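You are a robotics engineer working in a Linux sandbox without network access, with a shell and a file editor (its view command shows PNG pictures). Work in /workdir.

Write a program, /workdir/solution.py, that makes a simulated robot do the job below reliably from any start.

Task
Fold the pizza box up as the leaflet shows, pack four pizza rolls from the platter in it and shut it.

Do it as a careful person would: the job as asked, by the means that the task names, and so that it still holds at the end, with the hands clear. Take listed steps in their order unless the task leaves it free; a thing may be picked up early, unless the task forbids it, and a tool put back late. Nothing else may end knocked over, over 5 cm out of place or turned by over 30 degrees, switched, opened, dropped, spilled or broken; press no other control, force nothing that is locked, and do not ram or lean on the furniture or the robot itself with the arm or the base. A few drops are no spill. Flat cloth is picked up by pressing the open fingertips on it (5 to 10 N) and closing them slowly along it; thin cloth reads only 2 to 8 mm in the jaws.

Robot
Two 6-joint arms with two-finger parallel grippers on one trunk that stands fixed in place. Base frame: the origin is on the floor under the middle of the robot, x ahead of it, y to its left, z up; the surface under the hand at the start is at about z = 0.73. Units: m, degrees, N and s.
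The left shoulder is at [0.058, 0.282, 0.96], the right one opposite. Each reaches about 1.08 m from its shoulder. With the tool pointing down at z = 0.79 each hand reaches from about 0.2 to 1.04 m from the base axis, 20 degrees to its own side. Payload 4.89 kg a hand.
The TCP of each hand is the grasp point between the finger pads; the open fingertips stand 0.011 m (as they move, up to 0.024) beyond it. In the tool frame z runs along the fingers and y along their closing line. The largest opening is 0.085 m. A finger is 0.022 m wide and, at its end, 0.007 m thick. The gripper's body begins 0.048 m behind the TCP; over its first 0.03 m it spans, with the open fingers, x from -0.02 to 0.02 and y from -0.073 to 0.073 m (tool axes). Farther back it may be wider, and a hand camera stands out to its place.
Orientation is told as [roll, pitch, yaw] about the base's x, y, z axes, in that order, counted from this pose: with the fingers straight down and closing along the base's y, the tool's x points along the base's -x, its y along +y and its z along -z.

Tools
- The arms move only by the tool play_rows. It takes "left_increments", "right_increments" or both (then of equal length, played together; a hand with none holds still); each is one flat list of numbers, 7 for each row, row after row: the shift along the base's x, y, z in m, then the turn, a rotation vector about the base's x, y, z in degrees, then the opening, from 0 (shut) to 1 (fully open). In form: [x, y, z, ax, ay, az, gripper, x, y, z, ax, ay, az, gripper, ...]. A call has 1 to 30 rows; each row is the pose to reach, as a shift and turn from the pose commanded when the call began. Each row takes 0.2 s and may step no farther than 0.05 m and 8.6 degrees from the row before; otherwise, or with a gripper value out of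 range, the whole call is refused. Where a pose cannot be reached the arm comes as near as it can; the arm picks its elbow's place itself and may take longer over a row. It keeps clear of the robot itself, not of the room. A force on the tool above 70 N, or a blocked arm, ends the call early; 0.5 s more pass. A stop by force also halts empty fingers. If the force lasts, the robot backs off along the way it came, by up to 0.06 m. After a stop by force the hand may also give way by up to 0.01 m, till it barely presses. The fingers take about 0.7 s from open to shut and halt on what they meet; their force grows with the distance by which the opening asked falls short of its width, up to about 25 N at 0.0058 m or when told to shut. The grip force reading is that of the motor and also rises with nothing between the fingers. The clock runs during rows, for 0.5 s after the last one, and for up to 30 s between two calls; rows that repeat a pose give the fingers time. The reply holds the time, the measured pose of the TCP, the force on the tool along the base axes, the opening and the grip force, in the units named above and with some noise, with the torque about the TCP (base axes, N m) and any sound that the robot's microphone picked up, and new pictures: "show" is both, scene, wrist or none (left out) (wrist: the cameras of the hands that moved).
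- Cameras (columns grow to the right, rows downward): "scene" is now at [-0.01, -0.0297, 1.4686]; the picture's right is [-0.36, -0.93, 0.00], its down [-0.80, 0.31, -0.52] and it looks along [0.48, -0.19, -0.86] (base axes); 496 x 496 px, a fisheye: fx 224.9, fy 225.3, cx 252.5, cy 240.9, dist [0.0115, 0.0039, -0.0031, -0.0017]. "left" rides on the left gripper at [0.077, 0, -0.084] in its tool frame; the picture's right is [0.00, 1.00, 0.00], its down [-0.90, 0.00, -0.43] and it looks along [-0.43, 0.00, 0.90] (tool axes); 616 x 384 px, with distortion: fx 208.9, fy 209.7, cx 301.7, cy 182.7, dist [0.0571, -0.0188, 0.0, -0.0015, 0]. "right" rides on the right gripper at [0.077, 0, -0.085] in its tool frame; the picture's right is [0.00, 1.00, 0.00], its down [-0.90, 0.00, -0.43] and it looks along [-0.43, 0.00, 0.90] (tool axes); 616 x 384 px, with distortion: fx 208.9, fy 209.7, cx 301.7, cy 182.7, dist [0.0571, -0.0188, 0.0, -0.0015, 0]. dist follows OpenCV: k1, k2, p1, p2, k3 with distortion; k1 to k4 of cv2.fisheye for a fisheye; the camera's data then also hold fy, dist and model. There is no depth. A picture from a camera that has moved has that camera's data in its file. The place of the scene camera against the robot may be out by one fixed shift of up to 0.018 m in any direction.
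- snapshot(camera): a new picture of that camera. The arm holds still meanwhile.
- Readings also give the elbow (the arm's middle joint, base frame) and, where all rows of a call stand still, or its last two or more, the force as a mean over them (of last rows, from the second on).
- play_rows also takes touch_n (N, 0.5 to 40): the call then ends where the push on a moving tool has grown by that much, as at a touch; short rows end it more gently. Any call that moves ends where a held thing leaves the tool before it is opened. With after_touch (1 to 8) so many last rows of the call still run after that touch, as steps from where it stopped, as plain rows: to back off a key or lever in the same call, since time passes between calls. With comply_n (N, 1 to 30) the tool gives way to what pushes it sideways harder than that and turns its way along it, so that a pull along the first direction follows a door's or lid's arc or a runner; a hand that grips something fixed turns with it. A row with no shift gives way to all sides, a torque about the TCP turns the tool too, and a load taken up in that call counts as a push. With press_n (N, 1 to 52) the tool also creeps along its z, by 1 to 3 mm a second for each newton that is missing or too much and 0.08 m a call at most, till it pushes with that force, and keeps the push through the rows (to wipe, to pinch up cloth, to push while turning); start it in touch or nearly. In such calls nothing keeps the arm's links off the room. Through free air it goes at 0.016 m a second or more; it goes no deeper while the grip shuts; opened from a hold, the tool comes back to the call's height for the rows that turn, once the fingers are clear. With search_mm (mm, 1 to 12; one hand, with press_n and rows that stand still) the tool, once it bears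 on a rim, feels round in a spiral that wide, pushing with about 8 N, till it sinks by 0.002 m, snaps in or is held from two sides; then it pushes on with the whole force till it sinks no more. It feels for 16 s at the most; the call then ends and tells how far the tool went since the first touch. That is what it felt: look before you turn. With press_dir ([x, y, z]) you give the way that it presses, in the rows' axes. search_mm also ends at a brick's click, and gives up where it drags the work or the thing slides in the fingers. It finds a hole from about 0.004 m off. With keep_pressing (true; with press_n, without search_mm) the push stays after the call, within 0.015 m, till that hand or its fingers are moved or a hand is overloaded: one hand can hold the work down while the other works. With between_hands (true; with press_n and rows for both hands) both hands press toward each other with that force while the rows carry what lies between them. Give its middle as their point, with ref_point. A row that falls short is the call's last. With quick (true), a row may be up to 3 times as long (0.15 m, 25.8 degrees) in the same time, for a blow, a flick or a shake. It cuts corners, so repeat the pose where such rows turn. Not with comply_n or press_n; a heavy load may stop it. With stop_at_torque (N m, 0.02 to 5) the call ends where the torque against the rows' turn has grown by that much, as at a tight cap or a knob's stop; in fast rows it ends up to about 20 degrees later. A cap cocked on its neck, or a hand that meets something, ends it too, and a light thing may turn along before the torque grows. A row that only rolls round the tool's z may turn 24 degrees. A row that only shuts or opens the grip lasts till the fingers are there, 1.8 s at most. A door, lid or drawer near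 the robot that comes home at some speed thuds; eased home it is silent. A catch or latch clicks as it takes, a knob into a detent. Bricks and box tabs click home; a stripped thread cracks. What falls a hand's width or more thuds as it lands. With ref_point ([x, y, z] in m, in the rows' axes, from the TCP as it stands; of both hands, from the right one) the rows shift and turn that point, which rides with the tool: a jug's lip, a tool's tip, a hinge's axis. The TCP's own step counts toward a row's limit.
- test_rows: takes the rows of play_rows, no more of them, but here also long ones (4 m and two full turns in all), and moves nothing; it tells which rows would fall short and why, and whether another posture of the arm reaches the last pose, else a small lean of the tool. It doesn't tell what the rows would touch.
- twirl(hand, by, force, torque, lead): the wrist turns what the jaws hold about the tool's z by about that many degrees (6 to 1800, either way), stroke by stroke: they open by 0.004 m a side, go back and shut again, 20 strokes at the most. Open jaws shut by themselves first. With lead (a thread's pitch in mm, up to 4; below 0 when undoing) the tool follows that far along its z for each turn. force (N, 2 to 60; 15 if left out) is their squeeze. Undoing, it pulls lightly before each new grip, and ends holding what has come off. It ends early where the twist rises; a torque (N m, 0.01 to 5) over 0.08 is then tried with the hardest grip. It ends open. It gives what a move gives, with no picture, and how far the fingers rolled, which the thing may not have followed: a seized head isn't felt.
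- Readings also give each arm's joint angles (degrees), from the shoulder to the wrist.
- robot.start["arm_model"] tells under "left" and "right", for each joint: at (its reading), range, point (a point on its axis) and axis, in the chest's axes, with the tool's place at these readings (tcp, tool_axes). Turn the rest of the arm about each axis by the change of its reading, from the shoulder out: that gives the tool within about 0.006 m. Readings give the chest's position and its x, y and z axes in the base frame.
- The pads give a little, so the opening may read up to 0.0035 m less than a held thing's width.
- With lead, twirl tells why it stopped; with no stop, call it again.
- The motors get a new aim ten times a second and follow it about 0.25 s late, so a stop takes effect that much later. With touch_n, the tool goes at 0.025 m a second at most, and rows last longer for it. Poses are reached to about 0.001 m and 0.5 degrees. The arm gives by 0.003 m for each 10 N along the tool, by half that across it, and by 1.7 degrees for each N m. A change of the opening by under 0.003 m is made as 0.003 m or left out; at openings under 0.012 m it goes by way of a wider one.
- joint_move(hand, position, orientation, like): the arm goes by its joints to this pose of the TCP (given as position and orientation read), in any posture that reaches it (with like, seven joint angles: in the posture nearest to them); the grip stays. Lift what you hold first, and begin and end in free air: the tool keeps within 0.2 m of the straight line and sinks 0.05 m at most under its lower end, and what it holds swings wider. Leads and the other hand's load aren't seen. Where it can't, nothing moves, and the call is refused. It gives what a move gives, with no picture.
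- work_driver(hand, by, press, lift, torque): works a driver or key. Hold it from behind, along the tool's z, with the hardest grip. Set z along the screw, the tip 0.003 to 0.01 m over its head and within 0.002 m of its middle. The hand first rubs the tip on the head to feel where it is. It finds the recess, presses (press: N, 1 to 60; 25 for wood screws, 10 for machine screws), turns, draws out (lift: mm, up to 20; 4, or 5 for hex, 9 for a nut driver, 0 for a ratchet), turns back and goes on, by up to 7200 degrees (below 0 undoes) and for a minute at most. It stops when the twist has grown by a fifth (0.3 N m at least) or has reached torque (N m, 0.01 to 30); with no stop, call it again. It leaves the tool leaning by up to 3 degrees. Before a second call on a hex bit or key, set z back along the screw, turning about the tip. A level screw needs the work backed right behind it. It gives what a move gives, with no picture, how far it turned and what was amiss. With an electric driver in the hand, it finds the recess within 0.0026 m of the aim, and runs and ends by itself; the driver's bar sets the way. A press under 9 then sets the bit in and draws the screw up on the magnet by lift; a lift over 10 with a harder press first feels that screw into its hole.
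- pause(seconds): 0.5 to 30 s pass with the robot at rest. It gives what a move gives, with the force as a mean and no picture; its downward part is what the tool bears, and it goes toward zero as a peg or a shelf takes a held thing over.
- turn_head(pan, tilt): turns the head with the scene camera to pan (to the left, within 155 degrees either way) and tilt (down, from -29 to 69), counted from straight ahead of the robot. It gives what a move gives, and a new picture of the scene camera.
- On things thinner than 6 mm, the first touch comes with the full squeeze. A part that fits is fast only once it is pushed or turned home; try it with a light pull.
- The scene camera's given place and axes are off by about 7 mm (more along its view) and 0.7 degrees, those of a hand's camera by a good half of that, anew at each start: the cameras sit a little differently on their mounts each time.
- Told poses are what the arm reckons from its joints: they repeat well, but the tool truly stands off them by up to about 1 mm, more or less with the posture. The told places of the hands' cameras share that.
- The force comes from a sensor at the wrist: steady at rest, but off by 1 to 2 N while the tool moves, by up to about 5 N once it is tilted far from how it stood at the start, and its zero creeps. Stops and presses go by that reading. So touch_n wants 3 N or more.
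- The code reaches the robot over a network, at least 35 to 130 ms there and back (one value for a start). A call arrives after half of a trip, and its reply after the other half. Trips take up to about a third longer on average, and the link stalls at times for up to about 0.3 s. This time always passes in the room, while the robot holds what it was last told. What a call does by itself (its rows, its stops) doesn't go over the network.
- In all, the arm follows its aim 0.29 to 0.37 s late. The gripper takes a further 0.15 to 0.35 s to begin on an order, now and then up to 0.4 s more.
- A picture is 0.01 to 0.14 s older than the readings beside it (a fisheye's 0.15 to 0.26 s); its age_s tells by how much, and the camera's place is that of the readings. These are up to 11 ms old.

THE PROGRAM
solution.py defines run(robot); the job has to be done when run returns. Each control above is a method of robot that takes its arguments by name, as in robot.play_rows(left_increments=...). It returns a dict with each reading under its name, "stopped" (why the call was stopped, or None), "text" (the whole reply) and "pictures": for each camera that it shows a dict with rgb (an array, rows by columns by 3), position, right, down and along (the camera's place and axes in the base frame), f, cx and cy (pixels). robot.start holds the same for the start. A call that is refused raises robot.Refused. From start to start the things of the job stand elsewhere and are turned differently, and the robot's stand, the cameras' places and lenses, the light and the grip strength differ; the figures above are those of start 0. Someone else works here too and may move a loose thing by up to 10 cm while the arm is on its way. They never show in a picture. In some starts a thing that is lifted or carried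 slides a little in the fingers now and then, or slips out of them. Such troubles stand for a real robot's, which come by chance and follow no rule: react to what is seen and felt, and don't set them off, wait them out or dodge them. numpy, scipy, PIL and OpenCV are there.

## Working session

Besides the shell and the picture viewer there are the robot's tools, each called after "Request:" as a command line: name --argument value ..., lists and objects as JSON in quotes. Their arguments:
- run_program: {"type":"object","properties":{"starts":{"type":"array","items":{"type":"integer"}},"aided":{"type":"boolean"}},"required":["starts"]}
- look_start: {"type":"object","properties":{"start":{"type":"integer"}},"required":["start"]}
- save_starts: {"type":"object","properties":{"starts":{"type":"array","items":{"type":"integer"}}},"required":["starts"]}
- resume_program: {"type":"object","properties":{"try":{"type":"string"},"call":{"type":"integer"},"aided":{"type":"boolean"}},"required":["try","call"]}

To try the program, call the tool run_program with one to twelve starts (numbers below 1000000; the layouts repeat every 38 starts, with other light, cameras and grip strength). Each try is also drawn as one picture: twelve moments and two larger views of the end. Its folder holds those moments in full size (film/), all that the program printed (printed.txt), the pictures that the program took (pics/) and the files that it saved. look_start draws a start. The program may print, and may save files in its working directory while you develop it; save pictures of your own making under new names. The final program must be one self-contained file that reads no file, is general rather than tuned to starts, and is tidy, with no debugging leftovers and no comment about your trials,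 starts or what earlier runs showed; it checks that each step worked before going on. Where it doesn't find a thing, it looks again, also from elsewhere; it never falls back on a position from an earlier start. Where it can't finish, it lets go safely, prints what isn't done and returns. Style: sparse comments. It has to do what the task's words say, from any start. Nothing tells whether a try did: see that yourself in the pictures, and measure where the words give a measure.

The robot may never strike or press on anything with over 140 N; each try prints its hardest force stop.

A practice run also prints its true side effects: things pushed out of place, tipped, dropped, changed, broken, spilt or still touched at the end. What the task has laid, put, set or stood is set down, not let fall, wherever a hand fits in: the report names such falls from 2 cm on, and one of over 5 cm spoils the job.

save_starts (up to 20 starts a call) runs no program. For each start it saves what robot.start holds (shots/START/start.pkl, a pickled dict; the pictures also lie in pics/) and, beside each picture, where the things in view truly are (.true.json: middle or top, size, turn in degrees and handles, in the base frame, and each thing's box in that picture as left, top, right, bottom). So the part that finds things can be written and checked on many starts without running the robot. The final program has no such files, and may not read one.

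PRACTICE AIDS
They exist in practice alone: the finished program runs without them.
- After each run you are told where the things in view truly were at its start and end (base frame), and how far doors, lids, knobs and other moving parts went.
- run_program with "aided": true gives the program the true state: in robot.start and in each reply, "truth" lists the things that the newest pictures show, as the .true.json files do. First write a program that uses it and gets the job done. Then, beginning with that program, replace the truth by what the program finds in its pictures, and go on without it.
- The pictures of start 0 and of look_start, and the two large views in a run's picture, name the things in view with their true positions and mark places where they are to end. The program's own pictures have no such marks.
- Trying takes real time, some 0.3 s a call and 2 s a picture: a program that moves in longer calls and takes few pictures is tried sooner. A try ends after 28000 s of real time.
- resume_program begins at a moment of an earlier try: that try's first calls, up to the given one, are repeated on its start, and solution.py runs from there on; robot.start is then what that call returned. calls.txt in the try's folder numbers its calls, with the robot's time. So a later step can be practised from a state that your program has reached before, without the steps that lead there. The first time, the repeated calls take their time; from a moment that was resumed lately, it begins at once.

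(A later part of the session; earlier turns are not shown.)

```bash
cd /workdir && cat src/c_plan.py src/d_hands.py
```

```text
# ---------------------------------------------------------------- tool poses and reach

class Pose:
    """Place and axes of a TCP in the base frame, with the opening of the jaws."""

    def __init__(self, position, axes, gap):
        self.position, self.axes, self.gap = np.asarray(position, float), axes, gap

    def shifted(self, by):
        return Pose(self.position + by, self.axes, self.gap)

    def opened(self, gap):
        return Pose(self.position, self.axes, gap)

    def tip(self):
        return self.position + self.axes[:, 2] * finger_length(self.gap)


def finger_length(gap):
    """How far the fingertips stand beyond the TCP; they swing forward as the jaws shut."""
    return np.sqrt(0.0567 ** 2 - (gap / 2 - 0.0055) ** 2) - 0.0325


def tool(camera, toward=(0, 0), lean=0.0):
    """Axes of a tool that points down, its camera on the side given by an angle, its top leaning toward (x, y)."""
    return turn(np.cross(Z, [*toward, 0.0]), lean) @ turn(Z, camera) @ np.diag([1.0, -1.0, -1.0])


class Arm:
    """Kinematics of an elbow-up arm, enough to tell how comfortably it reaches a pose."""

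    def __init__(self, start, hand):
        model = start['arm_model'][hand]
        points, axes = np.array(model['point']), np.array(model['axis'])
        self.base = points[0] + start['chest position']
        self.offset = (points[0] - points[5]) @ axes[1]
        self.wrist = np.linalg.norm(points[6] - points[5]) / np.sqrt(2)
        self.hand = (model['tcp'] - points[5]) @ np.array(model['tool_axes'])[2]
        self.length = sum(np.linalg.norm(np.cross(points[j] - points[i], axes[1])) for i, j in ((1, 3), (3, 4)))

    def posture(self, position, axes):
        """Distance from shoulder to wrist, and the roll of the last joint."""
        along = axes[..., 2]
        centre = position - self.hand * along - self.base
        radius = np.maximum(np.hypot(centre[..., 0], centre[..., 1]), abs(self.offset))
        heading = np.arctan2(centre[..., 1], centre[..., 0]) + np.arcsin(self.offset / radius)
        ahead = np.stack([np.cos(heading), np.sin(heading), 0 * heading], -1)
        link = unit(np.cross(along, np.cross(Z, ahead)))
        wrist = centre - self.wrist * link
        roll = np.degrees(np.arctan2((link * axes[..., 1]).sum(-1), -(link * axes[..., 0]).sum(-1)))
        return np.hypot((wrist * ahead).sum(-1), wrist[..., 2]), roll

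    def margin(self, position, axes):
        stretch, roll = self.posture(position, axes)
        return np.minimum(np.minimum(self.length - 0.004 - stretch, stretch - 0.18), (170 - np.abs(roll)) / 300)


# ---------------------------------------------------------------- where to work

def is_wood(rgb, level):
    r, g, b = np.moveaxis(rgb, -1, 0)
    return (r > 0.3 * level) & (r - b > 0.23 * r) & (g - b > 0.33 * (r - b)) & (g - b < 0.9 * (r - b))


def is_blue(rgb, level):
    r, g, b = np.moveaxis(rgb, -1, 0)
    return (b > 0.3 * level) & (b - r > 0.17 * b) & (g > r)


def patches(mask, least):
    """The convex hulls of the sizeable patches of a mask."""
    mask = cv2.morphologyEx(mask.astype(np.uint8), cv2.MORPH_OPEN, np.ones((3, 3), np.uint8))
    contours = cv2.findContours(mask, cv2.RETR_EXTERNAL, cv2.CHAIN_APPROX_SIMPLE)[0]
    return [cv2.convexHull(c) for c in contours if cv2.contourArea(c) >= least]


def best_rectangle(gains):
    """Corners of the rectangle round the middle of a map that gathers the most gain."""
    size = len(gains)
    middle, best = size // 2, (-np.inf, None)
    for angle in np.arange(0, 90, 1.0):
        warp = cv2.getRotationMatrix2D((middle, middle), angle, 1)
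        turned = cv2.warpAffine(gains, warp, (size, size), borderValue=-1)
        limits = [(middle - 20, middle + 20)] * 2
        for axis in (0, 1, 0, 1):
            sums = np.cumsum(np.take(turned, range(*limits[1 - axis]), 1 - axis).sum(1 - axis))
            limits[axis] = sums[:middle].argmin(), middle + sums[middle:].argmax()
        gain = turned[slice(*limits[0]), slice(*limits[1])].sum()
        if gain > best[0]:
            corners = np.array([(limits[1][i], limits[0][j], 1) for i, j in ((0, 0), (0, 1), (1, 1), (1, 0))])
            best = gain, corners @ cv2.invertAffineTransform(warp).T
    return np.int32(np.rint(best[1]))


class Ground:
    """Maps of the distance to the table's edge, to the platter and to the leaflet."""

    CELL, SIZE = 0.005, 300

    def __init__(self, views, box):
        self.corner = box.pose[:2] - self.CELL * self.SIZE / 2
        cells = grid(np.arange(self.SIZE), np.arange(self.SIZE)).reshape(self.SIZE, self.SIZE, 2)[..., ::-1]
        points = np.dstack([self.corner + cells * self.CELL, np.full(cells.shape[:2], TABLE)])
        wood, blue, pale, card, light = np.zeros((5, self.SIZE, self.SIZE), bool)
        for view in views:
            pixels, origin = view.project(points), view.camera()[0]
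            rgb = view.sample(pixels, view.rgb)
            wood |= is_wood(rgb, view.level)
            light |= rgb.max(2) > 0.5 * view.level
            if view.name != 'scene':
                hit = np.isfinite(cast(box.frames(), origin, unit(points - origin).reshape(-1, 3))[0])
                hit = cv2.dilate(hit.reshape(wood.shape).astype(np.uint8), np.ones((5, 5), np.uint8)) > 0
                blue |= is_blue(rgb, view.level)
                pale |= (view.sample(pixels) > 0.55) & ~hit
                card |= hit
        gains = np.select([wood, card, light | blue], [1.0, 0.5, -0.1], -1.0)
        gains *= np.exp(-((points[..., :2] - place(box.pose, [0, 0.07, 0])[:2]) ** 2).sum(2) / 0.4 ** 2)
        table = self.filled([best_rectangle(gains.astype(np.float32))])
        inland = cv2.erode(table, np.ones((5, 5), np.uint8)) > 0
        platter = self.filled(sorted(patches(blue & inland, 100), key=cv2.contourArea)[-1:])
        leaflet = self.filled(patches(pale & ~wood & inland & (platter == 0), 100))
        self.table = self.distance(table) - self.distance(1 - table)
        self.platter = self.distance(1 - platter) - self.distance(platter)
        self.leaflet = self.distance(1 - leaflet) - self.distance(leaflet)

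    def filled(self, hulls):
        mask = np.zeros((self.SIZE, self.SIZE), np.uint8)
        for hull in hulls:
            cv2.fillConvexPoly(mask, hull, 1)
        return mask

    def distance(self, mask):
        return np.minimum(cv2.distanceTransform(mask, cv2.DIST_L2, 5) * self.CELL, 1.0)

    def at(self, field, points):
        cells = np.clip(np.rint((points[..., :2] - self.corner) / self.CELL), 0, self.SIZE - 1).astype(int)
        return field[cells[..., 1], cells[..., 0]]


CAMERA_SIDE = {LEFT: -90, RIGHT: 90}
WORKING_POSES = [
    (LEFT, (0, -0.185, 0), tool(0, (0, -1), 25)),
    (LEFT, (0, -0.075, 0.06), tool(0, (0, -1), 40)),
    (LEFT, (-0.095, -0.12, 0.02), tool(-90, (0, -1), 5)),
    (LEFT, (0.095, -0.12, 0.02), tool(-90, (0, -1), 5)),
    (LEFT, (0, 0.18, 0), tool(-90, (0, -1), 20)),
    (LEFT, (0.1, -0.04, 0.1), tool(-90, (1, 0), 37)),
    (RIGHT, (-0.125, 0.045, 0.01), tool(90, (-1, 0), 30)),
    (RIGHT, (0.125, 0.045, 0.01), tool(90, (1, 0), 30)),
    (RIGHT, (0.11, 0.245, 0.01), tool(90, (1, 0), 30)),
    (RIGHT, (0, 0.345, 0.01), tool(0, (0, 1), 30)),
    (RIGHT, (-0.1, -0.04, 0.1), tool(90, (-1, 0), 37)),
]
BORNE = np.array([(-0.1, -0.1, 0), (0.1, -0.1, 0), (-0.1, 0.1, 0), (0.1, 0.1, 0), (0, -0.19, 0),
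                  (-0.07, 0.25, 0), (0.07, 0.25, 0), (0, 0.285, 0)])
BLANK_RIM = np.concatenate([PANELS[name].corners for name in ['inner', 'flap'] + EARS + WINGS]
                           + [[(sx * (HALF_X + WALL), y, 0) for sx in (-1, 1) for y in (-0.05, 0, 0.05)]])
FINGER_ROOM = np.array([(0, -0.235, 0), (-0.17, 0.045, 0), (0.17, 0.045, 0), (0, 0.39, 0)])
WRIST_ROOM = np.array([(-0.26, y, 0) for y in (-0.06, 0.045, 0.14, 0.25)] + [(-0.2, -0.2, 0), (0, -0.3, 0)])


def shortfall(values, wanted):
    return (np.maximum(0, wanted - values) ** 2).sum(-1)


def awkwardness(poses, ground, arms):
    """How badly each pose of the box lacks reach, table under it or room around it (m squared)."""
    yaws, around = turn(Z, poses[:, 2]), place(poses, np.vstack([BLANK_RIM, FINGER_ROOM]))
    margins = np.stack([arms[hand].margin(place(poses, np.array(tip) - 0.02 * axes[:, 2]), yaws @ axes)
                        for hand, tip, axes in WORKING_POSES], -1)
    return (4 * shortfall(margins, 0.015) + 0.1 * shortfall(margins, 0.05)
            + shortfall(ground.at(ground.table, place(poses, BORNE)), 0.015)
            + 0.01 * shortfall(ground.at(ground.table, place(poses, BLANK_RIM)), 0.0)
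            + 2 * shortfall(ground.at(ground.platter, around), 0.02)
            + 2 * shortfall(ground.at(ground.leaflet, around), 0.04)
            + shortfall(ground.at(ground.leaflet, place(poses, WRIST_ROOM)), 0.0)
            + 0.02 * shortfall(ground.at(ground.leaflet, place(poses, WRIST_ROOM)), 0.04))


def choose_workplace(box, ground, arms):
    """The best pose to which the box can be slid straight, and how much better it is than the present one."""
    yaws = box.pose[2] + wrap(np.arange(140, 193, 4) - box.pose[2])
    poses = grid(box.pose[0] + span(0.32, 0.01), box.pose[1] + span(0.32, 0.01), yaws)
    effort = 2e-4 * (np.linalg.norm((poses - box.pose) * [1, 1, 0.004], axis=1))
    costs = awkwardness(poses, ground, arms) + effort
    obstacles = np.minimum(ground.platter, ground.leaflet)
    room = np.minimum(ground.at(obstacles, place(box.pose, BLANK_RIM)) - 0.004, 0.012)
    for best in np.argsort(costs):
        way = np.linspace(box.pose, poses[best], 12)
        if (ground.at(obstacles, place(way, BLANK_RIM)) >= room).all():
            return poses[best], awkwardness(box.pose[None], ground, arms)[0] - costs[best]


# ---------------------------------------------------------------- moving

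HANDS = (LEFT, RIGHT)
OPEN = 0.085
FAST, STEADY, SLOW = 0.045, 0.012, 0.006


class Hands:
    """Plays paths of poses on the two arms and keeps the last reading."""

    def __init__(self, robot):
        self.robot, self.reading = robot, robot.start
        self.aim = {hand: self.measured(hand) for hand in HANDS}

    def measured(self, hand):
        axes = Rotation.from_euler('xyz', self.reading[hand + '_orientation'], degrees=True).as_matrix() @ tool(180)
        return Pose(self.reading[hand + '_position'], axes, min(OPEN, self.reading[hand + '_finger_gap']))

    def force(self, hand):
        return np.array(self.reading[hand + '_wrist_force'])

    def sync(self, hand):
        self.aim[hand] = self.measured(hand).opened(self.aim[hand].gap)

    def wait(self, seconds):
        self.reading = self.robot.pause(seconds=seconds)

    def rows(self, paths, step):
        """The paths cut into rows, each a dict of poses that the hands reach together."""
        rows, last = [], {hand: self.aim[hand] for hand in paths}
        for index in range(max(map(len, paths.values()))):
            goal = {hand: path[min(index, len(path) - 1)] for hand, path in paths.items()}
            shifts = {hand: goal[hand].position - last[hand].position for hand in paths}
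            turns = {hand: Rotation.from_matrix(goal[hand].axes @ last[hand].axes.T).as_rotvec(True) for hand in paths}
            count = int(max(max(np.linalg.norm(shifts[h]) / step, np.linalg.norm(turns[h]) / 8) for h in paths)) + 1
            for part in np.arange(1, count + 1) / count:
                rows.append({hand: Pose(last[hand].position + part * shifts[hand],
                                        turn(turns[hand], part) @ last[hand].axes, goal[hand].gap) for hand in paths})
            last = goal
        return rows

    def move(self, paths, step=FAST, rest=0, **options):
        """Follow the paths. Returns False if a touch that was asked for ended the move."""
        rows = self.rows(paths, step)
        rows += rows[-1:] * rest
        while rows:
            batch, increments = rows[:30], {}
            for hand in paths:
                aim = self.aim[hand]
                increments[hand + '_increments'] = [float(value) for row in batch for value in (
                    *(row[hand].position - aim.position),
                    *Rotation.from_matrix(row[hand].axes @ aim.axes.T).as_rotvec(True), row[hand].gap / OPEN)]
            self.reading = self.robot.play_rows(**increments, **options)
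            self.aim.update(batch[-1])
            rows = rows[30:]
            stopped, short = self.reading['stopped'], 'short by' in self.reading['text']
            if not stopped and not short:
                continue
            row = re.search(r'in row (\d+)', stopped or '')
            done = min(int(row[1]), len(batch)) if row else len(batch)
            self.aim.update(batch[done - 1])
            for hand in paths:
                self.sync(hand)
            if short:
                raise Setback('a hand cannot reach its place')
            if 'held thing' in stopped:
                # also reported when card springs off a finger, so the caller judges by what it sees and feels
                rows = batch[min(done, len(batch) - 1):] + rows if done < len(batch) or rows else []
                rows = rows and self.rows({hand: [row[hand] for row in rows] for hand in paths}, max(step, STEADY))
            elif 'touch_n' in options and 'limit' not in stopped:
                return False
            else:
                raise Setback('a hand was stopped: ' + stopped)
        return True

    def grip(self, hand, gap):
        self.move({hand: [self.aim[hand].opened(gap)]}, rest=3)

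    def travel(self, goals, clearance):
        """Up to the clearance, across and down; ends at rest with the aims checked against the readings."""
        def raised(pose):
            return pose.shifted(Z * max(0, TABLE + clearance - pose.tip()[2]))

        self.move({hand: [raised(self.aim[hand]), raised(goal), goal] for hand, goal in goals.items()}, rest=1)
        for hand in goals:
            self.sync(hand)
```

```bash
cd /workdir && cat lib0.py && cat exp1.py
```

```text
import numpy as np, cv2
from scipy.spatial.transform import Rotation as Rot, Slerp
np.set_printoptions(precision=4,suppress=True,linewidth=200)
R0=np.diag([-1.,1.,-1.])
def rpy(o): return Rot.from_euler('xyz',o,degrees=True).as_matrix()@R0
def rot(axis,deg): return Rot.from_euler(axis,deg,degrees=True).as_matrix()
def torpy(R): return Rot.from_matrix(R@R0).as_euler('xyz',degrees=True)
def ext(gap): return np.sqrt(0.0567**2-(0.037-(0.085-gap)/2)**2)-0.0325
L,Rr='left','right'
SH={'back wall':'BW','left back ear':'LBE','right back ear':'RBE','left front ear':'LFE','right front ear':'RFE','lid':'LID','left lid wing':'LW','right lid wing':'RW','left side':'LS','right side':'RS','lid flap':'FL','inner wall':'IW','wall top':'WT','front wall':'FW'}
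class Bot:
    def __init__(s,robot):
        s.r=robot; s.last=robot.start; s.p={}; s.R={}; s.g={}; s.n=0
        for h in (L,Rr):
            s.sync(h); s.g[h]=min(0.085,s.last[h+'_finger_gap'])
        s.B=np.eye(3); s.o=np.zeros(3); s.truth=s.last.get('truth')
    def frame(s,x,y,yaw):
        s.B=rot('z',yaw); s.o=np.array([x,y,0.73])
    def frame_truth(s,cam=None):
        if cam: s.rep('look',cam=cam)
        elif s.last.get('pictures') and s.last.get('truth'): s.truth=s.last['truth']
        T={x['name']:x for x in s.truth}; b=T['pizza box']; yaw=b['yaw']
        K={'back wall':(0,.0915),'front wall':(0,-.0915),'left side':(-.0865,0),'right side':(.0865,0)}
        A=[(0,0)];Bq=[b['centre'][:2]]
        for k,v in K.items():
            if 'pizza box '+k in T: A.append(v); Bq.append(T['pizza box '+k]['pivot'][:2])
        A=np.array(A,float);Bq=np.array(Bq)
        if len(A)>2:
            a=(A-A.mean(0))@[1,1j]; c=(Bq-Bq.mean(0))@[1,1j]; y2=np.degrees(np.angle((c*a.conj()).sum()))
            yaw+=np.clip((y2-yaw+180)%360-180,-.5,.5)
        o=(Bq-A@rot('z',yaw)[:2,:2].T).mean(0); s.frame(o[0],o[1],yaw)
    def wait(s,t): s.last=s.r.pause(seconds=t); s.n+=1
    def sync(s,h):
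        s.p[h]=np.array(s.last[h+'_position'],float); s.R[h]=rpy(s.last[h+'_orientation'])
    def P(s,pt,R,gap,y=0,x=0,z=0):
        """tool pose (base frame) that puts the fingertip point (x,y,ext+z) at pt (box frame)"""
        Rw=s.B@R
        return (s.o+s.B@np.array(pt,float)-Rw@np.array([x,y,ext(gap)+z]),Rw,gap)
    def rows(s,h,poses,v,w):
        out=[]; p,R=s.p[h],s.R[h]
        for q,Q,g in poses:
            rv=Rot.from_matrix(Q@R.T).as_rotvec(degrees=True)
            n=int(max(1,np.ceil(np.linalg.norm(q-p)/v-1e-6),np.ceil(np.linalg.norm(rv)/w-1e-6)))
            for i in range(1,n+1): out.append((p+(q-p)*i/n,Rot.from_rotvec(rv*i/n,degrees=True).as_matrix()@R,g))
            p,R=q,Q
        return out
    def go(s,left=None,right=None,v=0.045,w=8,show=None,hold=0,**kw):
        T={h:s.rows(h,[x] if isinstance(x,tuple) else x,v,w) for h,x in ((L,left),(Rr,right)) if x is not None}
        n=max(len(t) for t in T.values())+hold
        for t in T.values(): t+=[t[-1]]*(n-len(t))
        j=0
        while j<n:
            a={}
            for h,t in T.items():
                a[h+'_increments']=[float(x) for p,R,g in t[j:j+30] for x in (*(p-s.p[h]),*Rot.from_matrix(R@s.R[h].T).as_rotvec(degrees=True),min(1,g/0.085))]
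            if show and j+30>=n: a['show']=show
            s.last=s.r.play_rows(**a,**kw); s.n+=1
            for h,t in T.items(): s.p[h],s.R[h],s.g[h]=t[j:j+30][-1]
            st=s.last['stopped']
            for l in s.last['text'].split('\n'):
                if 'out of reach' in l or 'short by' in l:
                    print('  ',l[:200]); s.sync(l.split()[0] if l.split()[0] in T else list(T)[0])
            if st:
                for h in T: s.sync(h)
                if 'held thing' in st:
                    k=j+int(st.split('row ')[1].split()[0])
                    if k<n:
                        T={h:s.rows(h,t[k:],v,w) for h,t in T.items()}; n=max(len(t) for t in T.values()); j=0
                        for t in T.values(): t+=[t[-1]]*(n-len(t))
                        continue
                print('  STOP',st[:90]); break
            j+=30
        for l in s.last['text'].split('\n'):
            if 'sound' in l or 'heard' in l or 'click' in l: print('  ',l)
        return s.last
    def up(s,h,d): return (s.p[h]+[0,0,d],s.R[h],s.g[h])
    def grip(s,h,g): return (s.p[h],s.R[h],g)
    def tip(s,h):
        R=rpy(s.last[h+'_orientation']); return s.B.T@(np.array(s.last[h+'_position'])+R[:,2]*ext(s.last[h+'_finger_gap'])-s.o)
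    def F(s,h): return s.B.T@np.array(s.last[h+'_wrist_force'])
    def rep(s,tag='',cam=None,only=None):
        t=None
        if cam:
            t=s.truth=s.r.snapshot(camera=cam).get('truth'); s.n+=1
        elif s.last.get('pictures'): t=s.truth=s.last.get('truth')
        a=''
        for x in t or []:
            n=x['name'][10:]
            if n in SH and abs(x['now'])>=1 and (not only or SH[n] in only): a+=' %s=%.0f'%(SH[n],x['now'])
            if x['name']=='pizza box':
                d=s.B.T@(np.array(x['centre'])-s.o)*1000
                a=' box(%.0f %.0f %.0f yaw%.0f tilt%s)'%(d[0],d[1],d[2],(x['yaw']-np.degrees(np.arctan2(s.B[1,0],s.B[0,0]))+180)%360-180,x.get('tilt'))+a
        f=lambda v:'('+' '.join('%.1f'%x for x in v)+')'
        print('#%d %s t%.0f L%s F%s g%.1f R%s F%s g%.1f%s'%(s.n,tag,s.last['t'],f(s.tip(L)*1000),f(s.F(L)),s.last['left_finger_gap']*1000,f(s.tip(Rr)*1000),f(s.F(Rr)),s.last['right_finger_gap']*1000,a))
def O(yaw,rx=0,ry=0):
    """box-frame tool orientation: camera toward box direction yaw, then turned about box x and y"""
    return rot('y',ry)@rot('x',rx)@rot('z',yaw+180)@R0
def S(t): return np.sin(np.radians(t))
def C(t): return np.cos(np.radians(t))
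def hinged(b,hinge,out,along,R0_,lean,u,z,g,pad=1):
    """pose at u outward of the hinge and height z; tool leaning outward by lean; pad=1 outer pad tip, -1 inner pad tip, 0 middle"""
    o=np.array([C(out),S(out),0]); ax=np.cross([0,0,1],o)
    R=Rot.from_rotvec(ax*lean,degrees=True).as_matrix()@R0_
    s=np.sign(R0_[:,1]@o)
    return b.P(o*(hinge+u)+ax*along+[0,0,z],R,g,y=pad*s*g/2)
def hold(b,h,pt,R,g=0.05,d=0.008):
    b.go(**{h:[b.P([pt[0],pt[1],0.10],R,g),b.P([pt[0],pt[1],0.015],R,g)]+[b.P([pt[0],pt[1],z],R,g) for z in np.linspace(0.011,-d,5)]})
def away(b,h,y):
    b.go(**{h:[b.up(h,0.11),(b.p[h]+[0,0,0.13]+b.B@[0,y,0],b.R[h],b.g[h])]})
def lift(b,h,hinge,out,along,R,Ln,top=50,push=0.007,g=0.05,k=0.5):
    f=lambda lean,u,z:hinged(b,hinge,out,along,R,lean,u,z,g)
    r=Ln-push
    b.go(**{h:[f(4,Ln+0.007,0.11),f(4,Ln+0.007,0.008),f(4,Ln+0.007,0.004),f(4,Ln+0.007,0.0002),f(4,Ln+0.007,0.0002)]+[f(4,u,0.0002) for u in np.linspace(Ln+0.005,r,6)]},hold=1); b.rep('in')
    b.go(**{h:[f(4+t*k,r*C(t),0.0002+(r+0.002)*S(t)) for t in range(5,top+1,5)]},hold=2,show='wrist'); b.rep('lifted')
def side(b,h,out,al,R,T):
    lift(b,h,0.0865,out,al,R,0.051)
    f=lambda lean,u,z:hinged(b,0.0865,out,al,R,lean,u,z,0.05)
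    on=lambda t,lean,rho=0.036:f(lean,rho*C(t)+0.0015*S(t),0.0015+rho*S(t)-0.0015*C(t))
    b.go(**{h:[f(29,0.06,0.036),f(30,0.056,0.006)]+[on(t,max(5,min(35,90-t))) for t in np.linspace(20,T,14)]},v=0.015,hold=2,show='wrist'); b.rep('over')
    b.wait(4)
    b.go(**{h:[on(t,5) for t in np.linspace(T,80,5)]+[f(5,0.02,0.04),f(5,0.02,0.11)]},v=0.03,show='wrist'); b.rep('rest')
def ear(b,h,sx,sy,R,E):
    s=np.sign(R[0,1])*sx
    def f(u,v,z,g):
        # inner finger's pad at u inward of the side's hinge, its box-ward edge at v from the ear's hinge toward the middle
        return b.P([sx*(0.0865-u),sy*(0.088-v+0.011),z],R,g,y=-s*g/2)
    rho=0.04; z=0.022; g=0.07
    path=[f(-0.03,-0.03,0.11,g),f(-0.03,-0.03,z,g)]
    for e in range(0,91,15): path.append(f(rho*S(e)-0.004-0.011*C(e),-rho*C(e)-0.0015*S(e),z,g))
    for e in (105,120,130): path.append(f(rho*S(e),-rho*C(e)-0.0015,z,g))
    b.go(**{h:path},hold=1,show='wrist'); b.rep('ear130')
    v=0.036; u=v*np.tan(np.radians(180-E))+0.0015/C(180-E)
    b.go(**{h:[f(u+0.004,v-0.003,z,0.05),f(u,v,z,u+0.0025)]},hold=4,show='wrist'); b.rep('squeezed')
    b.wait(3)
    b.go(**{h:[f(u+0.003,v-0.003,z,0.06)]*3+[f(0.04,0.008,z,g),f(0.043,-0.012,z,g),f(0.043,-0.012,0.11,g)]},show='wrist'); b.rep('rest')
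def front_up(b,h,R):
    lift(b,h,0.0915,-90,0,R,0.108,top=40,push=0.005)
    f=lambda lean,u,z:hinged(b,0.0915,-90,0,R,lean,u,z,0.05)
    b.go(**{h:[f(24,0.12,0.06),f(24,0.12,0.02)]},v=0.02,hold=1,show='wrist'); b.rep('released')
def fold(b,h,H,out,al,R,Ln,T,K=None,wait=3):
    lift(b,h,H,out,al,R,Ln)
    f=lambda lean,u,z:hinged(b,H,out,al,R,lean,u,z,0.05)
    on=lambda t,lean,rho=Ln-0.012:f(lean,rho*C(t)+0.0015*S(t),0.0015+rho*S(t)-0.0015*C(t))
    b.go(**{h:[f(29,Ln+0.009,0.03),f(30,Ln+0.005,0.005)]+[on(t,max(5,min(35,90-t))) for t in np.linspace(20,T,14)]},v=0.015,hold=2,show='wrist'); b.rep('over',only=K)
    if wait: b.wait(wait)
    b.go(**{h:[on(t,5) for t in np.linspace(T,T*0.55,5)]+[f(5,0.035,0.035),f(5,0.035,0.11)]},v=0.03,show='wrist'); b.rep('rest',only=K)
def lidpt(beta,s,x,n):
    """point s along the shut-ward lid, x across, n above its outer face; lid open by beta"""
    n+=0.0015
    return np.array([x,0.0915-s*C(beta)+n*S(beta),0.0527+s*S(beta)+n*C(beta)])
def press(b,h,pt,R,n,g=0.05,top=0.10):
    b.go(**{h:[b.P([pt[0],pt[1],top],R,g),b.P([pt[0],pt[1],0.02],R,g),b.P([pt[0],pt[1],0.011],R,g)]})
    b.go(**{h:[b.grip(h,g)]*3},press_n=n,press_dir=[0,0,-1],keep_pressing=True); b.rep('press'); print(b.last['text'][:300])
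def unpress(b,h,d=0.1):
    b.sync(h); b.go(**{h:b.up(h,0.03)}); b.sync(h); b.go(**{h:b.up(h,d-0.03)})
def corner(b,sx,cam,pt,gam,lam=30,g=0.05):
    """inner pad's front tip corner at pt"""
    R=rot('x',-gam)@rot('y',sx*lam)@O(cam)
    sy=np.sign(O(cam)[0,1])*sx
    return b.P(pt,R,g,y=-sy*g/2,x=0.011*np.sign(-O(cam)[1,0]))
def wing(b,sx,cam,beta,e,n=0,s=0.14,fw=0):
    return corner(b,sx,cam,lidpt(beta,s,sx*(0.0835+e-0.05*C(30)),n)-[0,fw,0],min(beta*0.6,55))
```

```bash
cd /workdir && ls runs tmp && for r in 016 018 019; do echo "=== $r"; sed -n '/^def run/,$p' runs/${r}_start25/solution.py; cat runs/${r}_start25/printed.txt | cut -c1-220; done; echo ==== 020; sed -n '/^def run/,$p' tmp/exp020.py; cut -c1-220 runs/020_start25/printed.txt
```

```text
runs:
003_start1
004_start1
005_start1
006_start25
007_start25
008_start25
009_start25
010_start25
011_start25
012_start25
013_start25
014_start25
015_start25
016_start25
017_start25
018_start25
019_start25
020_start25
021_start25
022_start25
023_start25
024_start25
025_start25
026_start25
027_start25
028_start25
029_start25
030_start25
031_start25
032_start25

tmp:
a.png
b.png
exp020.py
exp030.py
t3.txt
=== 016
def run(robot):
    b=Bot(robot); b.frame_truth()
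    hold(b,Rr,[-0.015,0.05],O(90,rx=-20))
    side(b,L,0,-0.03,O(-90),150)
    away(b,Rr,0.1); b.frame_truth()
    hold(b,L,[0.005,-0.035],O(-90,rx=20))
    side(b,Rr,180,-0.045,O(90),150)
    b.frame_truth()
    ear(b,Rr,-1,1,O(90,rx=-5),150)
    ear(b,Rr,1,1,O(90,rx=-5),150)
    away(b,L,-0.1); b.frame_truth()
    hold(b,Rr,[0,0.035],O(90,rx=-20))
    ear(b,L,-1,-1,O(-90,rx=5),147)
    ear(b,L,1,-1,O(-90,rx=5),147)
    b.go(left=b.P([0,-0.1,0.13],O(-90),0.085),show='wrist'); b.rep()
#2 in t11 L(109.9 -30.0 2.1) F(12.1 -1.9 3.1) g52.0 R(-16.4 49.6 6.3) F(1.8 1.9 32.7) g52.8
#3 lifted t14 L(97.1 -30.9 48.9) F(9.5 -2.1 4.3) g51.6 R(-17.1 49.6 6.3) F(0.5 2.5 32.4) g52.8 box(-2 -1 1 yaw-1 tilt0) RS=44
#4 over t20 L(31.5 -29.7 27.8) F(4.0 -0.0 10.5) g51.2 R(-17.1 49.4 6.3) F(1.1 1.6 32.3) g52.4 box(-2 -0 1 yaw-1 tilt0) RS=139 RFE=-8 RBE=-8
#6 rest t28 L(82.1 -29.7 111.9) F(0.2 0.2 -0.1) g50.4 R(-17.1 49.4 6.6) F(0.8 2.0 33.0) g52.8 box(-2 -0 1 yaw-1 tilt0) RS=81
  STOP stopped in row 3 (right hand): the held thing left the tool; the comma
#9 in t36 L(4.0 -35.6 6.7) F(4.9 0.9 29.9) g52.8 R(-109.1 45.6 3.7) F(-11.4 0.8 1.0) g51.6
#10 lifted t39 L(4.1 -35.5 6.7) F(5.4 1.0 29.8) g52.8 R(-96.2 45.4 50.5) F(-7.4 1.2 2.3) g51.2 box(2 1 1 yaw-0 tilt0) LS=46 RS=81
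#11 over t45 L(4.0 -35.7 6.6) F(4.2 1.2 29.0) g52.4 R(-32.9 44.5 28.2) F(-2.7 2.8 10.0) g50.8 box(2 1 1 yaw-0 tilt0) LS=138 LBE=-6 RS=81 LFE=-6
#13 rest t53 L(3.9 -35.7 6.7) F(4.7 1.0 30.2) g52.8 R(-81.4 44.5 112.1) F(0.4 -0.4 0.2) g50.0 box(1 0 1 yaw-0 tilt0) RS=81 LS=80
#14 ear130 t57 L(2.6 -36.1 6.6) F(5.8 2.0 30.8) g52.4 R(-90.9 74.3 22.4) F(0.5 0.2 0.9) g70.0 box(-0 -0 1 yaw0 tilt0) LBE=129 LS=84 RS=81
#15 squeezed t59 L(2.5 -36.2 6.6) F(5.5 1.8 30.8) g52.4 R(-77.3 62.7 21.5) F(-0.1 -0.4 0.8) g22.8 box(-0 -0 1 yaw0 tilt0) LBE=152 LS=89 RS=81
#17 rest t64 L(2.4 -36.3 6.6) F(4.9 1.3 30.5) g52.4 R(-78.6 110.6 109.8) F(0.4 -0.1 0.5) g70.0 box(-0 -0 1 yaw0 tilt0) LBE=88 RS=81 LS=79
#18 ear130 t69 L(2.4 -36.2 6.6) F(4.9 1.5 30.5) g52.4 R(90.6 75.1 21.5) F(-0.5 0.6 0.9) g70.4 box(-0 -0 1 yaw0 tilt0) RBE=128 RS=84 LS=79 LBE=88
#19 squeezed t71 L(2.3 -36.2 6.6) F(4.8 1.6 30.7) g52.4 R(76.5 62.5 21.5) F(0.6 0.5 0.2) g25.2 box(-0 -0 1 yaw0 tilt0) RBE=149 RS=88 LS=79 LBE=88
#21 rest t77 L(2.2 -36.3 6.6) F(4.3 1.1 30.2) g52.4 R(78.3 110.9 109.5) F(0.1 -0.3 0.0) g70.4 box(-0 -0 1 yaw0 tilt0) RBE=87 RS=79 LS=79 LBE=88
  STOP stopped in row 3 (left hand): the held thing left the tool; the comman
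  SHORT left 0.093 [25.3, 79.2, 0.0, 2.9, 80.5, 81.4, -101.6] ['left hand out of reach, approached as far as the arm can: row 4 (row 4: joint 3 at its end (1 is at the shoulder); short by 0.046 m and 4.0 degrees)']
#24 ear130 t83 L(-110.9 -105.5 107.0) F(-0.2 -0.3 -0.1) g70.0 R(-1.6 34.1 6.5) F(4.0 2.6 35.5) g53.2 box(-0 -0 1 yaw-0 tilt0) LBE=88 RBE=87 LS=79 RS=79
  SHORT left 0.093 [25.8, 69.4, 0.0, 21.6, 89.5, 81.5, -101.1] []
#25 squeezed t85 L(-95.5 -93.5 107.5) F(-0.1 0.0 -0.5) g27.6 R(-1.6 34.0 6.5) F(3.0 2.4 36.4) g53.2 box(-0 -0 1 yaw-0 tilt0) LBE=88 RBE=87 LS=79 RS=79
  SHORT left 0.073 [22.8, 75.2, 0.0, 1.3, 75.0, 81.5, -104.0] ['left hand out of reach, approached as far as the arm can: row 7 (row 7: joint 3 at its end (1 is at the shoulder); short by 0.023 m and 0.0 degrees)']
#27 rest t90 L(-96.6 -142.1 172.8) F(-0.1 0.5 -0.2) g70.4 R(-1.6 34.0 6.5) F(2.8 2.8 35.7) g53.2 box(-0 -0 1 yaw-0 tilt0) LBE=88 RBE=87 LS=79 RS=79
  SHORT left 0.073 [22.4, 41.8, 0.0, 79.6, 119.7, 81.6, -104.5] []
#28 ear130 t95 L(72.7 -105.5 85.2) F(0.3 0.5 0.0) g70.4 R(-1.6 34.0 6.5) F(3.5 2.0 36.2) g53.2 box(-0 -0 1 yaw-0 tilt0) LBE=88 RBE=87 LS=79 RS=79
  SHORT left 0.072 [23.5, 43.1, 0.0, 76.1, 117.8, 81.5, -103.3] []
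#29 squeezed t97 L(57.4 -93.5 84.7) F(0.1 -0.2 -0.1) g28.0 R(-1.6 34.0 6.5) F(3.6 2.0 36.3) g53.2 box(-0 -0 1 yaw-0 tilt0) LBE=88 RBE=87 LS=79 RS=79
  SHORT left 0.073 [19.8, 38.4, 0.0, 71.4, 108.0, 81.7, -106.9] []
#31 rest t103 L(60.8 -141.8 173.1) F(-0.3 0.2 -0.1) g70.4 R(-1.6 33.8 6.5) F(2.6 2.0 35.8) g53.2 box(-0 -0 1 yaw-0 tilt0) LBE=88 RBE=87 LS=79 RS=79
  SHORT left 0.072 [23.8, 49.4, 0.0, 49.7, 98.9, 86.4, -103.0] []
#32  t105 L(-17.7 -130.7 192.7) F(0.0 0.3 -0.3) g85.2 R(-1.6 33.8 6.5) F(2.7 2.1 35.8) g53.2 box(-0 -0 1 yaw-0 tilt0) LBE=88 RBE=87 LS=79 RS=79
=== 018
def run(robot):
    b=Bot(robot); b.frame_truth('left')
    h=L; R=O(0); g=0.05
    H=0.1445; Ln=0.055
    f=lambda lean,u,z:hinged(b,H,-90,0,R,lean,u,z,g)
    b.go(left=b.P([0,-0.16,0.12],O(0),0.05))
    r=Ln-0.007
    b.go(**{h:[f(4,Ln+0.007,0.11),f(4,Ln+0.007,0.008),f(4,Ln+0.007,0.004),f(4,Ln+0.007,0.0002),f(4,Ln+0.007,0.0002)]+[f(4,u,0.0002) for u in np.linspace(Ln+0.005,r,6)]},hold=1); b.rep('in')
    K=('FW','WT','IW')
    for t0,t1 in ((0,15),(15,30),(30,45),(45,60)):
        b.go(**{h:[f(4+t*0.25,r*C(t),0.0002+(r+0.002)*S(t)) for t in range(t0+5,t1+1,5)]},hold=2,show='wrist'); b.rep('lifted%d'%t1,only=K)
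    b.go(**{h:[f(20,0.06,0.05),f(20,0.06,0.008)]},v=0.02,hold=1,show='wrist'); b.rep('released',only=K)
    on=lambda t,lean,rho=0.036:f(lean,rho*C(t)+0.0015*S(t),0.0015+rho*S(t)-0.0015*C(t))
    for t0,t1 in ((20,70),(70,100),(100,130),(130,160)):
        b.go(**{h:[on(t,max(15,min(35,90-t))) for t in np.linspace(t0,t1,5)]},v=0.015,hold=2,show='wrist'); b.rep('over%d'%t1,only=K)
#1 look t114 L(614.8 20.6 840.7) F(0.0 -0.2 -0.5) g70.4 R(598.3 -144.3 736.3) F(-3.0 -0.5 34.2) g53.2 box(617 -116 731 yaw145 tilt0) LBE=88 RBE=87 RFE=86 LS=78 RS=79 LFE=86
#3 in t121 L(-0.1 -171.8 2.6) F(0.3 -10.9 0.8) g52.0 R(-0.9 34.3 6.3) F(3.0 2.6 34.5) g53.2
#4 lifted15 t123 L(-0.5 -170.3 17.4) F(1.4 -10.4 0.6) g52.0 R(-1.0 34.5 6.3) F(2.8 3.0 34.7) g53.2 box(-0 0 1 yaw-0 tilt0) IW=5 WT=6 FW=2
#5 lifted30 t124 L(-0.6 -165.9 32.4) F(-0.8 -10.9 2.3) g52.0 R(-0.9 34.6 6.3) F(2.6 4.0 34.7) g53.2 box(-0 0 1 yaw-0 tilt0) IW=12 WT=12 FW=3
#6 lifted45 t126 L(-0.3 -157.9 44.4) F(1.3 -9.0 3.3) g51.6 R(-1.0 34.7 6.3) F(2.5 3.7 34.3) g53.2 box(-0 0 1 yaw-0 tilt0) IW=17 WT=26
#7 lifted60 t128 L(-0.4 -148.8 54.9) F(1.4 -8.9 6.0) g51.6 R(-1.0 34.7 6.3) F(2.3 4.0 34.5) g53.2 box(-0 0 1 yaw-0 tilt0) IW=19 WT=39
#8 released t130 L(0.0 -180.6 16.9) F(-0.4 -0.1 -0.3) g50.4 R(-1.0 34.6 6.3) F(2.8 3.5 34.7) g53.2 box(-0 0 1 yaw-0 tilt0) IW=5 WT=15
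#9 over70 t132 L(-0.1 -135.1 44.8) F(-0.7 -2.7 0.1) g50.8 R(-1.0 34.6 6.3) F(2.5 3.1 34.9) g53.2 box(-0 0 1 yaw-0 tilt0) IW=15 WT=36 FW=12
#10 over100 t135 L(-0.3 -116.6 45.2) F(0.1 -4.4 1.4) g51.2 R(-1.0 34.6 6.3) F(2.5 2.9 34.6) g53.2 box(-0 0 1 yaw-0 tilt0) IW=17 WT=69 FW=10
#11 over130 t137 L(-0.4 -99.6 37.6) F(-0.5 -3.4 1.1) g50.8 R(-1.0 34.6 6.3) F(2.6 3.3 34.0) g53.2 box(-0 0 1 yaw-0 tilt0) IW=14 FW=8 WT=110
#12 over160 t139 L(-0.3 -87.6 23.1) F(-0.7 -3.9 2.4) g50.8 R(-1.0 34.6 6.3) F(2.3 3.5 34.4) g53.2 box(-0 0 1 yaw-0 tilt0) IW=14 WT=145
=== 019
def run(robot):
    b=Bot(robot); b.frame_truth('left')
    h=L; R=O(0); g=0.05
    K=('FW','WT','IW','LFE','RFE','LS','RS')
    H=0.1445
    f=lambda lean,u,z,g=0.05,pad=1:hinged(b,H,-90,0,R,lean,u,z,g,pad)
    on=lambda t,lean,rho=0.036:f(lean,rho*C(t)+0.0015*S(t),0.0015+rho*S(t)-0.0015*C(t))
    b.wait(2)
    b.go(**{h:[on(t,max(0,15*(t-90)/70)) for t in np.linspace(160,70,8)]},v=0.015,hold=2,show='wrist'); b.rep('back',only=K)
    b.go(**{h:[f(0,0,0.035,0.03,0),f(0,0,0.035,0.0,0)]},v=0.015,hold=5,show='wrist'); b.rep('pinched',only=K)
    q=lambda a,lean,g=0.0:hinged(b,0.0915,-90,0,R,lean,0.053*C(a)+0.0335*S(lean),0.0015+0.053*S(a)+0.0335*C(lean),g,0)
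    b.go(**{h:[q(a,-a/3) for a in np.linspace(5,45,9)]},v=0.015,hold=2,show='wrist'); b.rep('45',only=K)
    b.go(**{h:[q(a,-15) for a in np.linspace(50,90,9)]},v=0.015,hold=2,show='wrist'); b.rep('90',only=K)
    b.wait(2)
    b.go(**{h:[q(a,-15) for a in np.linspace(85,60,4)]+[q(60,-15,0.085)]*4},v=0.015,hold=2,show='wrist'); b.rep('rel',only=K)
    b.go(**{h:[b.up(h,0.05)]},v=0.015,hold=2,show='wrist'); b.rep('up',only=K)
#1 look t139 L(667.6 -43.8 753.2) F(2.8 2.8 2.4) g50.8 R(598.2 -144.6 736.4) F(-3.9 -1.5 34.4) g53.2 box(617 -116 731 yaw145 tilt0) IW=14 WT=145 RFE=94 LFE=94 LBE=88 RBE=87 LS=78 RS=79
#3 back t144 L(0.3 -132.6 33.9) F(-0.0 0.4 -0.2) g50.4 R(-0.8 34.2 6.4) F(2.8 2.8 34.3) g53.2 box(0 0 1 yaw-0 tilt0) IW=6 WT=83 RFE=86 LFE=86 LS=78 RS=79
#4 pinched t148 L(-0.0 -143.8 33.4) F(-1.1 2.3 0.6) g2.8 R(-0.8 34.2 6.4) F(2.6 3.0 34.3) g53.2 box(-1 -0 1 yaw-0 tilt0) IW=6 WT=83 RFE=86 LFE=86 LS=78 RS=79
#5 45 t150 L(0.1 -119.7 68.8) F(0.3 -0.3 -3.8) g2.8 R(-0.9 34.0 6.4) F(3.2 3.2 35.2) g53.2 box(-1 -0 1 yaw-0 tilt0) IW=3 WT=56 FW=46 RFE=86 LFE=86 LS=78 RS=79
#6 90 t153 L(0.2 -83.3 83.5) F(-2.2 -2.6 -6.5) g2.8 R(-0.9 34.0 6.4) F(2.7 2.5 34.7) g53.2 box(-1 -0 2 yaw-0 tilt0) WT=16 FW=90 RFE=91 LFE=92 LS=78 RS=79
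#8 rel t159 L(0.5 -108.8 78.9) F(0.2 1.3 0.3) g85.2 R(-0.9 34.0 6.4) F(2.6 2.3 34.1) g53.2 box(-1 -0 1 yaw-0 tilt0) IW=4 WT=46 FW=48 RFE=86 LFE=86 LS=78 RS=79
#9 up t161 L(0.1 -108.9 128.6) F(0.2 1.1 0.1) g85.2 R(-0.8 33.9 6.4) F(2.5 2.2 34.1) g53.2 box(-1 -0 1 yaw-0 tilt0) IW=4 WT=46 LS=78 RS=79 FW=48 RFE=86 LFE=86
==== 020
def run(robot):
    b=Bot(robot); b.frame_truth('left')
    h=L; R=O(0)
    K=('FW','WT','IW','LFE','RFE','LS','RS')
    f=lambda lean,Y,z,g:hinged(b,0.0915,-90,0,R,lean,-Y,z,g,-1)
    def arc(psi,rho=0.042):
        Y=0.002+rho*S(psi); z=0.053+rho*C(psi); lam=np.interp(psi,[50,90,120,150],[40,25,10,0])
        return f(lam,Y,z,(Y+0.0025)/C(lam))
    b.go(left=[f(40,-0.05,0.15,0.046),f(40,-0.05,0.085,0.046)],v=0.03)
    b.go(left=[f(40,-0.01,0.09,0.046),arc(50)],v=0.012,hold=1,show='wrist'); b.rep('50',only=K)
    for p0,p1 in ((50,90),(90,120),(120,150)):
        b.go(left=[arc(p) for p in np.linspace(p0,p1,6)[1:]],v=0.012,hold=2,show='wrist'); b.rep(str(p1),only=K)
    for g in (0.018,0.012,0.0):
        b.go(left=hinged(b,0.0915,-90,0,R,0,-(max(g,0.0098)/2-0.002),0.016,g,0),hold=5,show='wrist'); b.rep('g%g'%g,only=K); print(b.last['left_finger_force'])
    b.go(left=b.grip(h,0.05),hold=5,show='wrist'); b.rep('open',only=K)
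    b.go(left=b.up(h,0.08),hold=1,show='wrist'); b.rep('up',only=K)
#1 look t161 L(679.5 -26.5 858.6) F(-0.8 -0.8 0.1) g85.2 R(598.5 -144.3 736.4) F(-3.3 -0.4 34.1) g53.2 box(618 -116 731 yaw145 tilt0) IW=4 LBE=88 RBE=87 WT=46 LS=78 RS=79 FW=48 RFE=86 LFE=86
#3 50 t166 L(0.4 -75.7 65.5) F(0.1 -2.6 3.2) g47.2 R(-0.3 34.3 6.4) F(2.7 2.5 34.0) g53.2 box(-0 0 1 yaw-0 tilt0) WT=57 IW=6 FW=88 RFE=99 LFE=101 LS=78 RS=79
#4 90 t169 L(-0.4 -74.0 51.6) F(4.2 -8.2 16.6) g56.0 R(-0.3 34.4 6.4) F(2.2 3.0 33.6) g53.2 box(-0 0 1 yaw-0 tilt0) WT=59 IW=20 FW=93 LFE=110 RFE=110 LS=82 RS=82
#5 120 t171 L(-0.7 -69.9 46.1) F(8.3 6.2 34.7) g46.0 R(-0.1 34.4 6.5) F(2.1 2.1 32.2) g52.8 box(-0 0 1 yaw-0 tilt0) WT=31 IW=71 FW=92 LFE=105 RFE=105 LS=84 RS=84
#6 150 t174 L(-0.3 -80.5 17.5) F(-1.5 -1.5 3.1) g24.4 R(-0.4 34.3 6.4) F(2.6 3.0 34.2) g53.2 box(-0 0 1 yaw-0 tilt0) IW=71 WT=86 FW=90 RFE=91 LFE=91 LS=89 RS=89
#7 g0.018 t176 L(0.1 -83.3 16.5) F(-0.1 3.0 1.9) g20.4 R(-0.4 34.3 6.4) F(2.7 2.8 34.2) g53.2 box(-0 0 1 yaw-0 tilt0) IW=77 WT=87 FW=89 RFE=90 LFE=90 LS=89 RS=89
8.8
#8 g0.012 t178 L(0.2 -85.0 16.5) F(-0.8 6.3 2.3) g16.8 R(-0.5 34.1 6.4) F(3.0 2.5 34.0) g53.2 box(-0 0 1 yaw-0 tilt0) IW=90 WT=78 FW=89 RFE=90 LFE=90 LS=88 RS=88
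16.5
#9 g0 t180 L(-0.1 -88.6 17.0) F(-0.9 -0.8 3.6) g9.2 R(-0.5 34.1 6.4) F(2.7 2.1 33.7) g53.2 box(-0 0 1 yaw-0 tilt0) IW=108 WT=73 FW=90 RFE=90 LFE=90 LS=88 RS=88
36.9
   heard: click, click
#10 open t183 L(0.2 -88.4 20.4) F(-0.1 0.4 0.1) g49.6 R(-0.5 34.0 6.4) F(2.7 2.0 34.0) g53.2 box(-0 0 1 yaw-0 tilt0) IW=99 WT=80 FW=90 RFE=90 LFE=90 LS=89 RS=89
#11 up t184 L(0.2 -88.2 99.1) F(-0.1 0.5 -0.3) g49.6 R(-0.5 34.0 6.4) F(2.6 1.7 34.0) g53.2 box(-0 0 1 yaw-0 tilt0) WT=80 IW=99 FW=90 LS=89 RS=89 RFE=90 LFE=90
```

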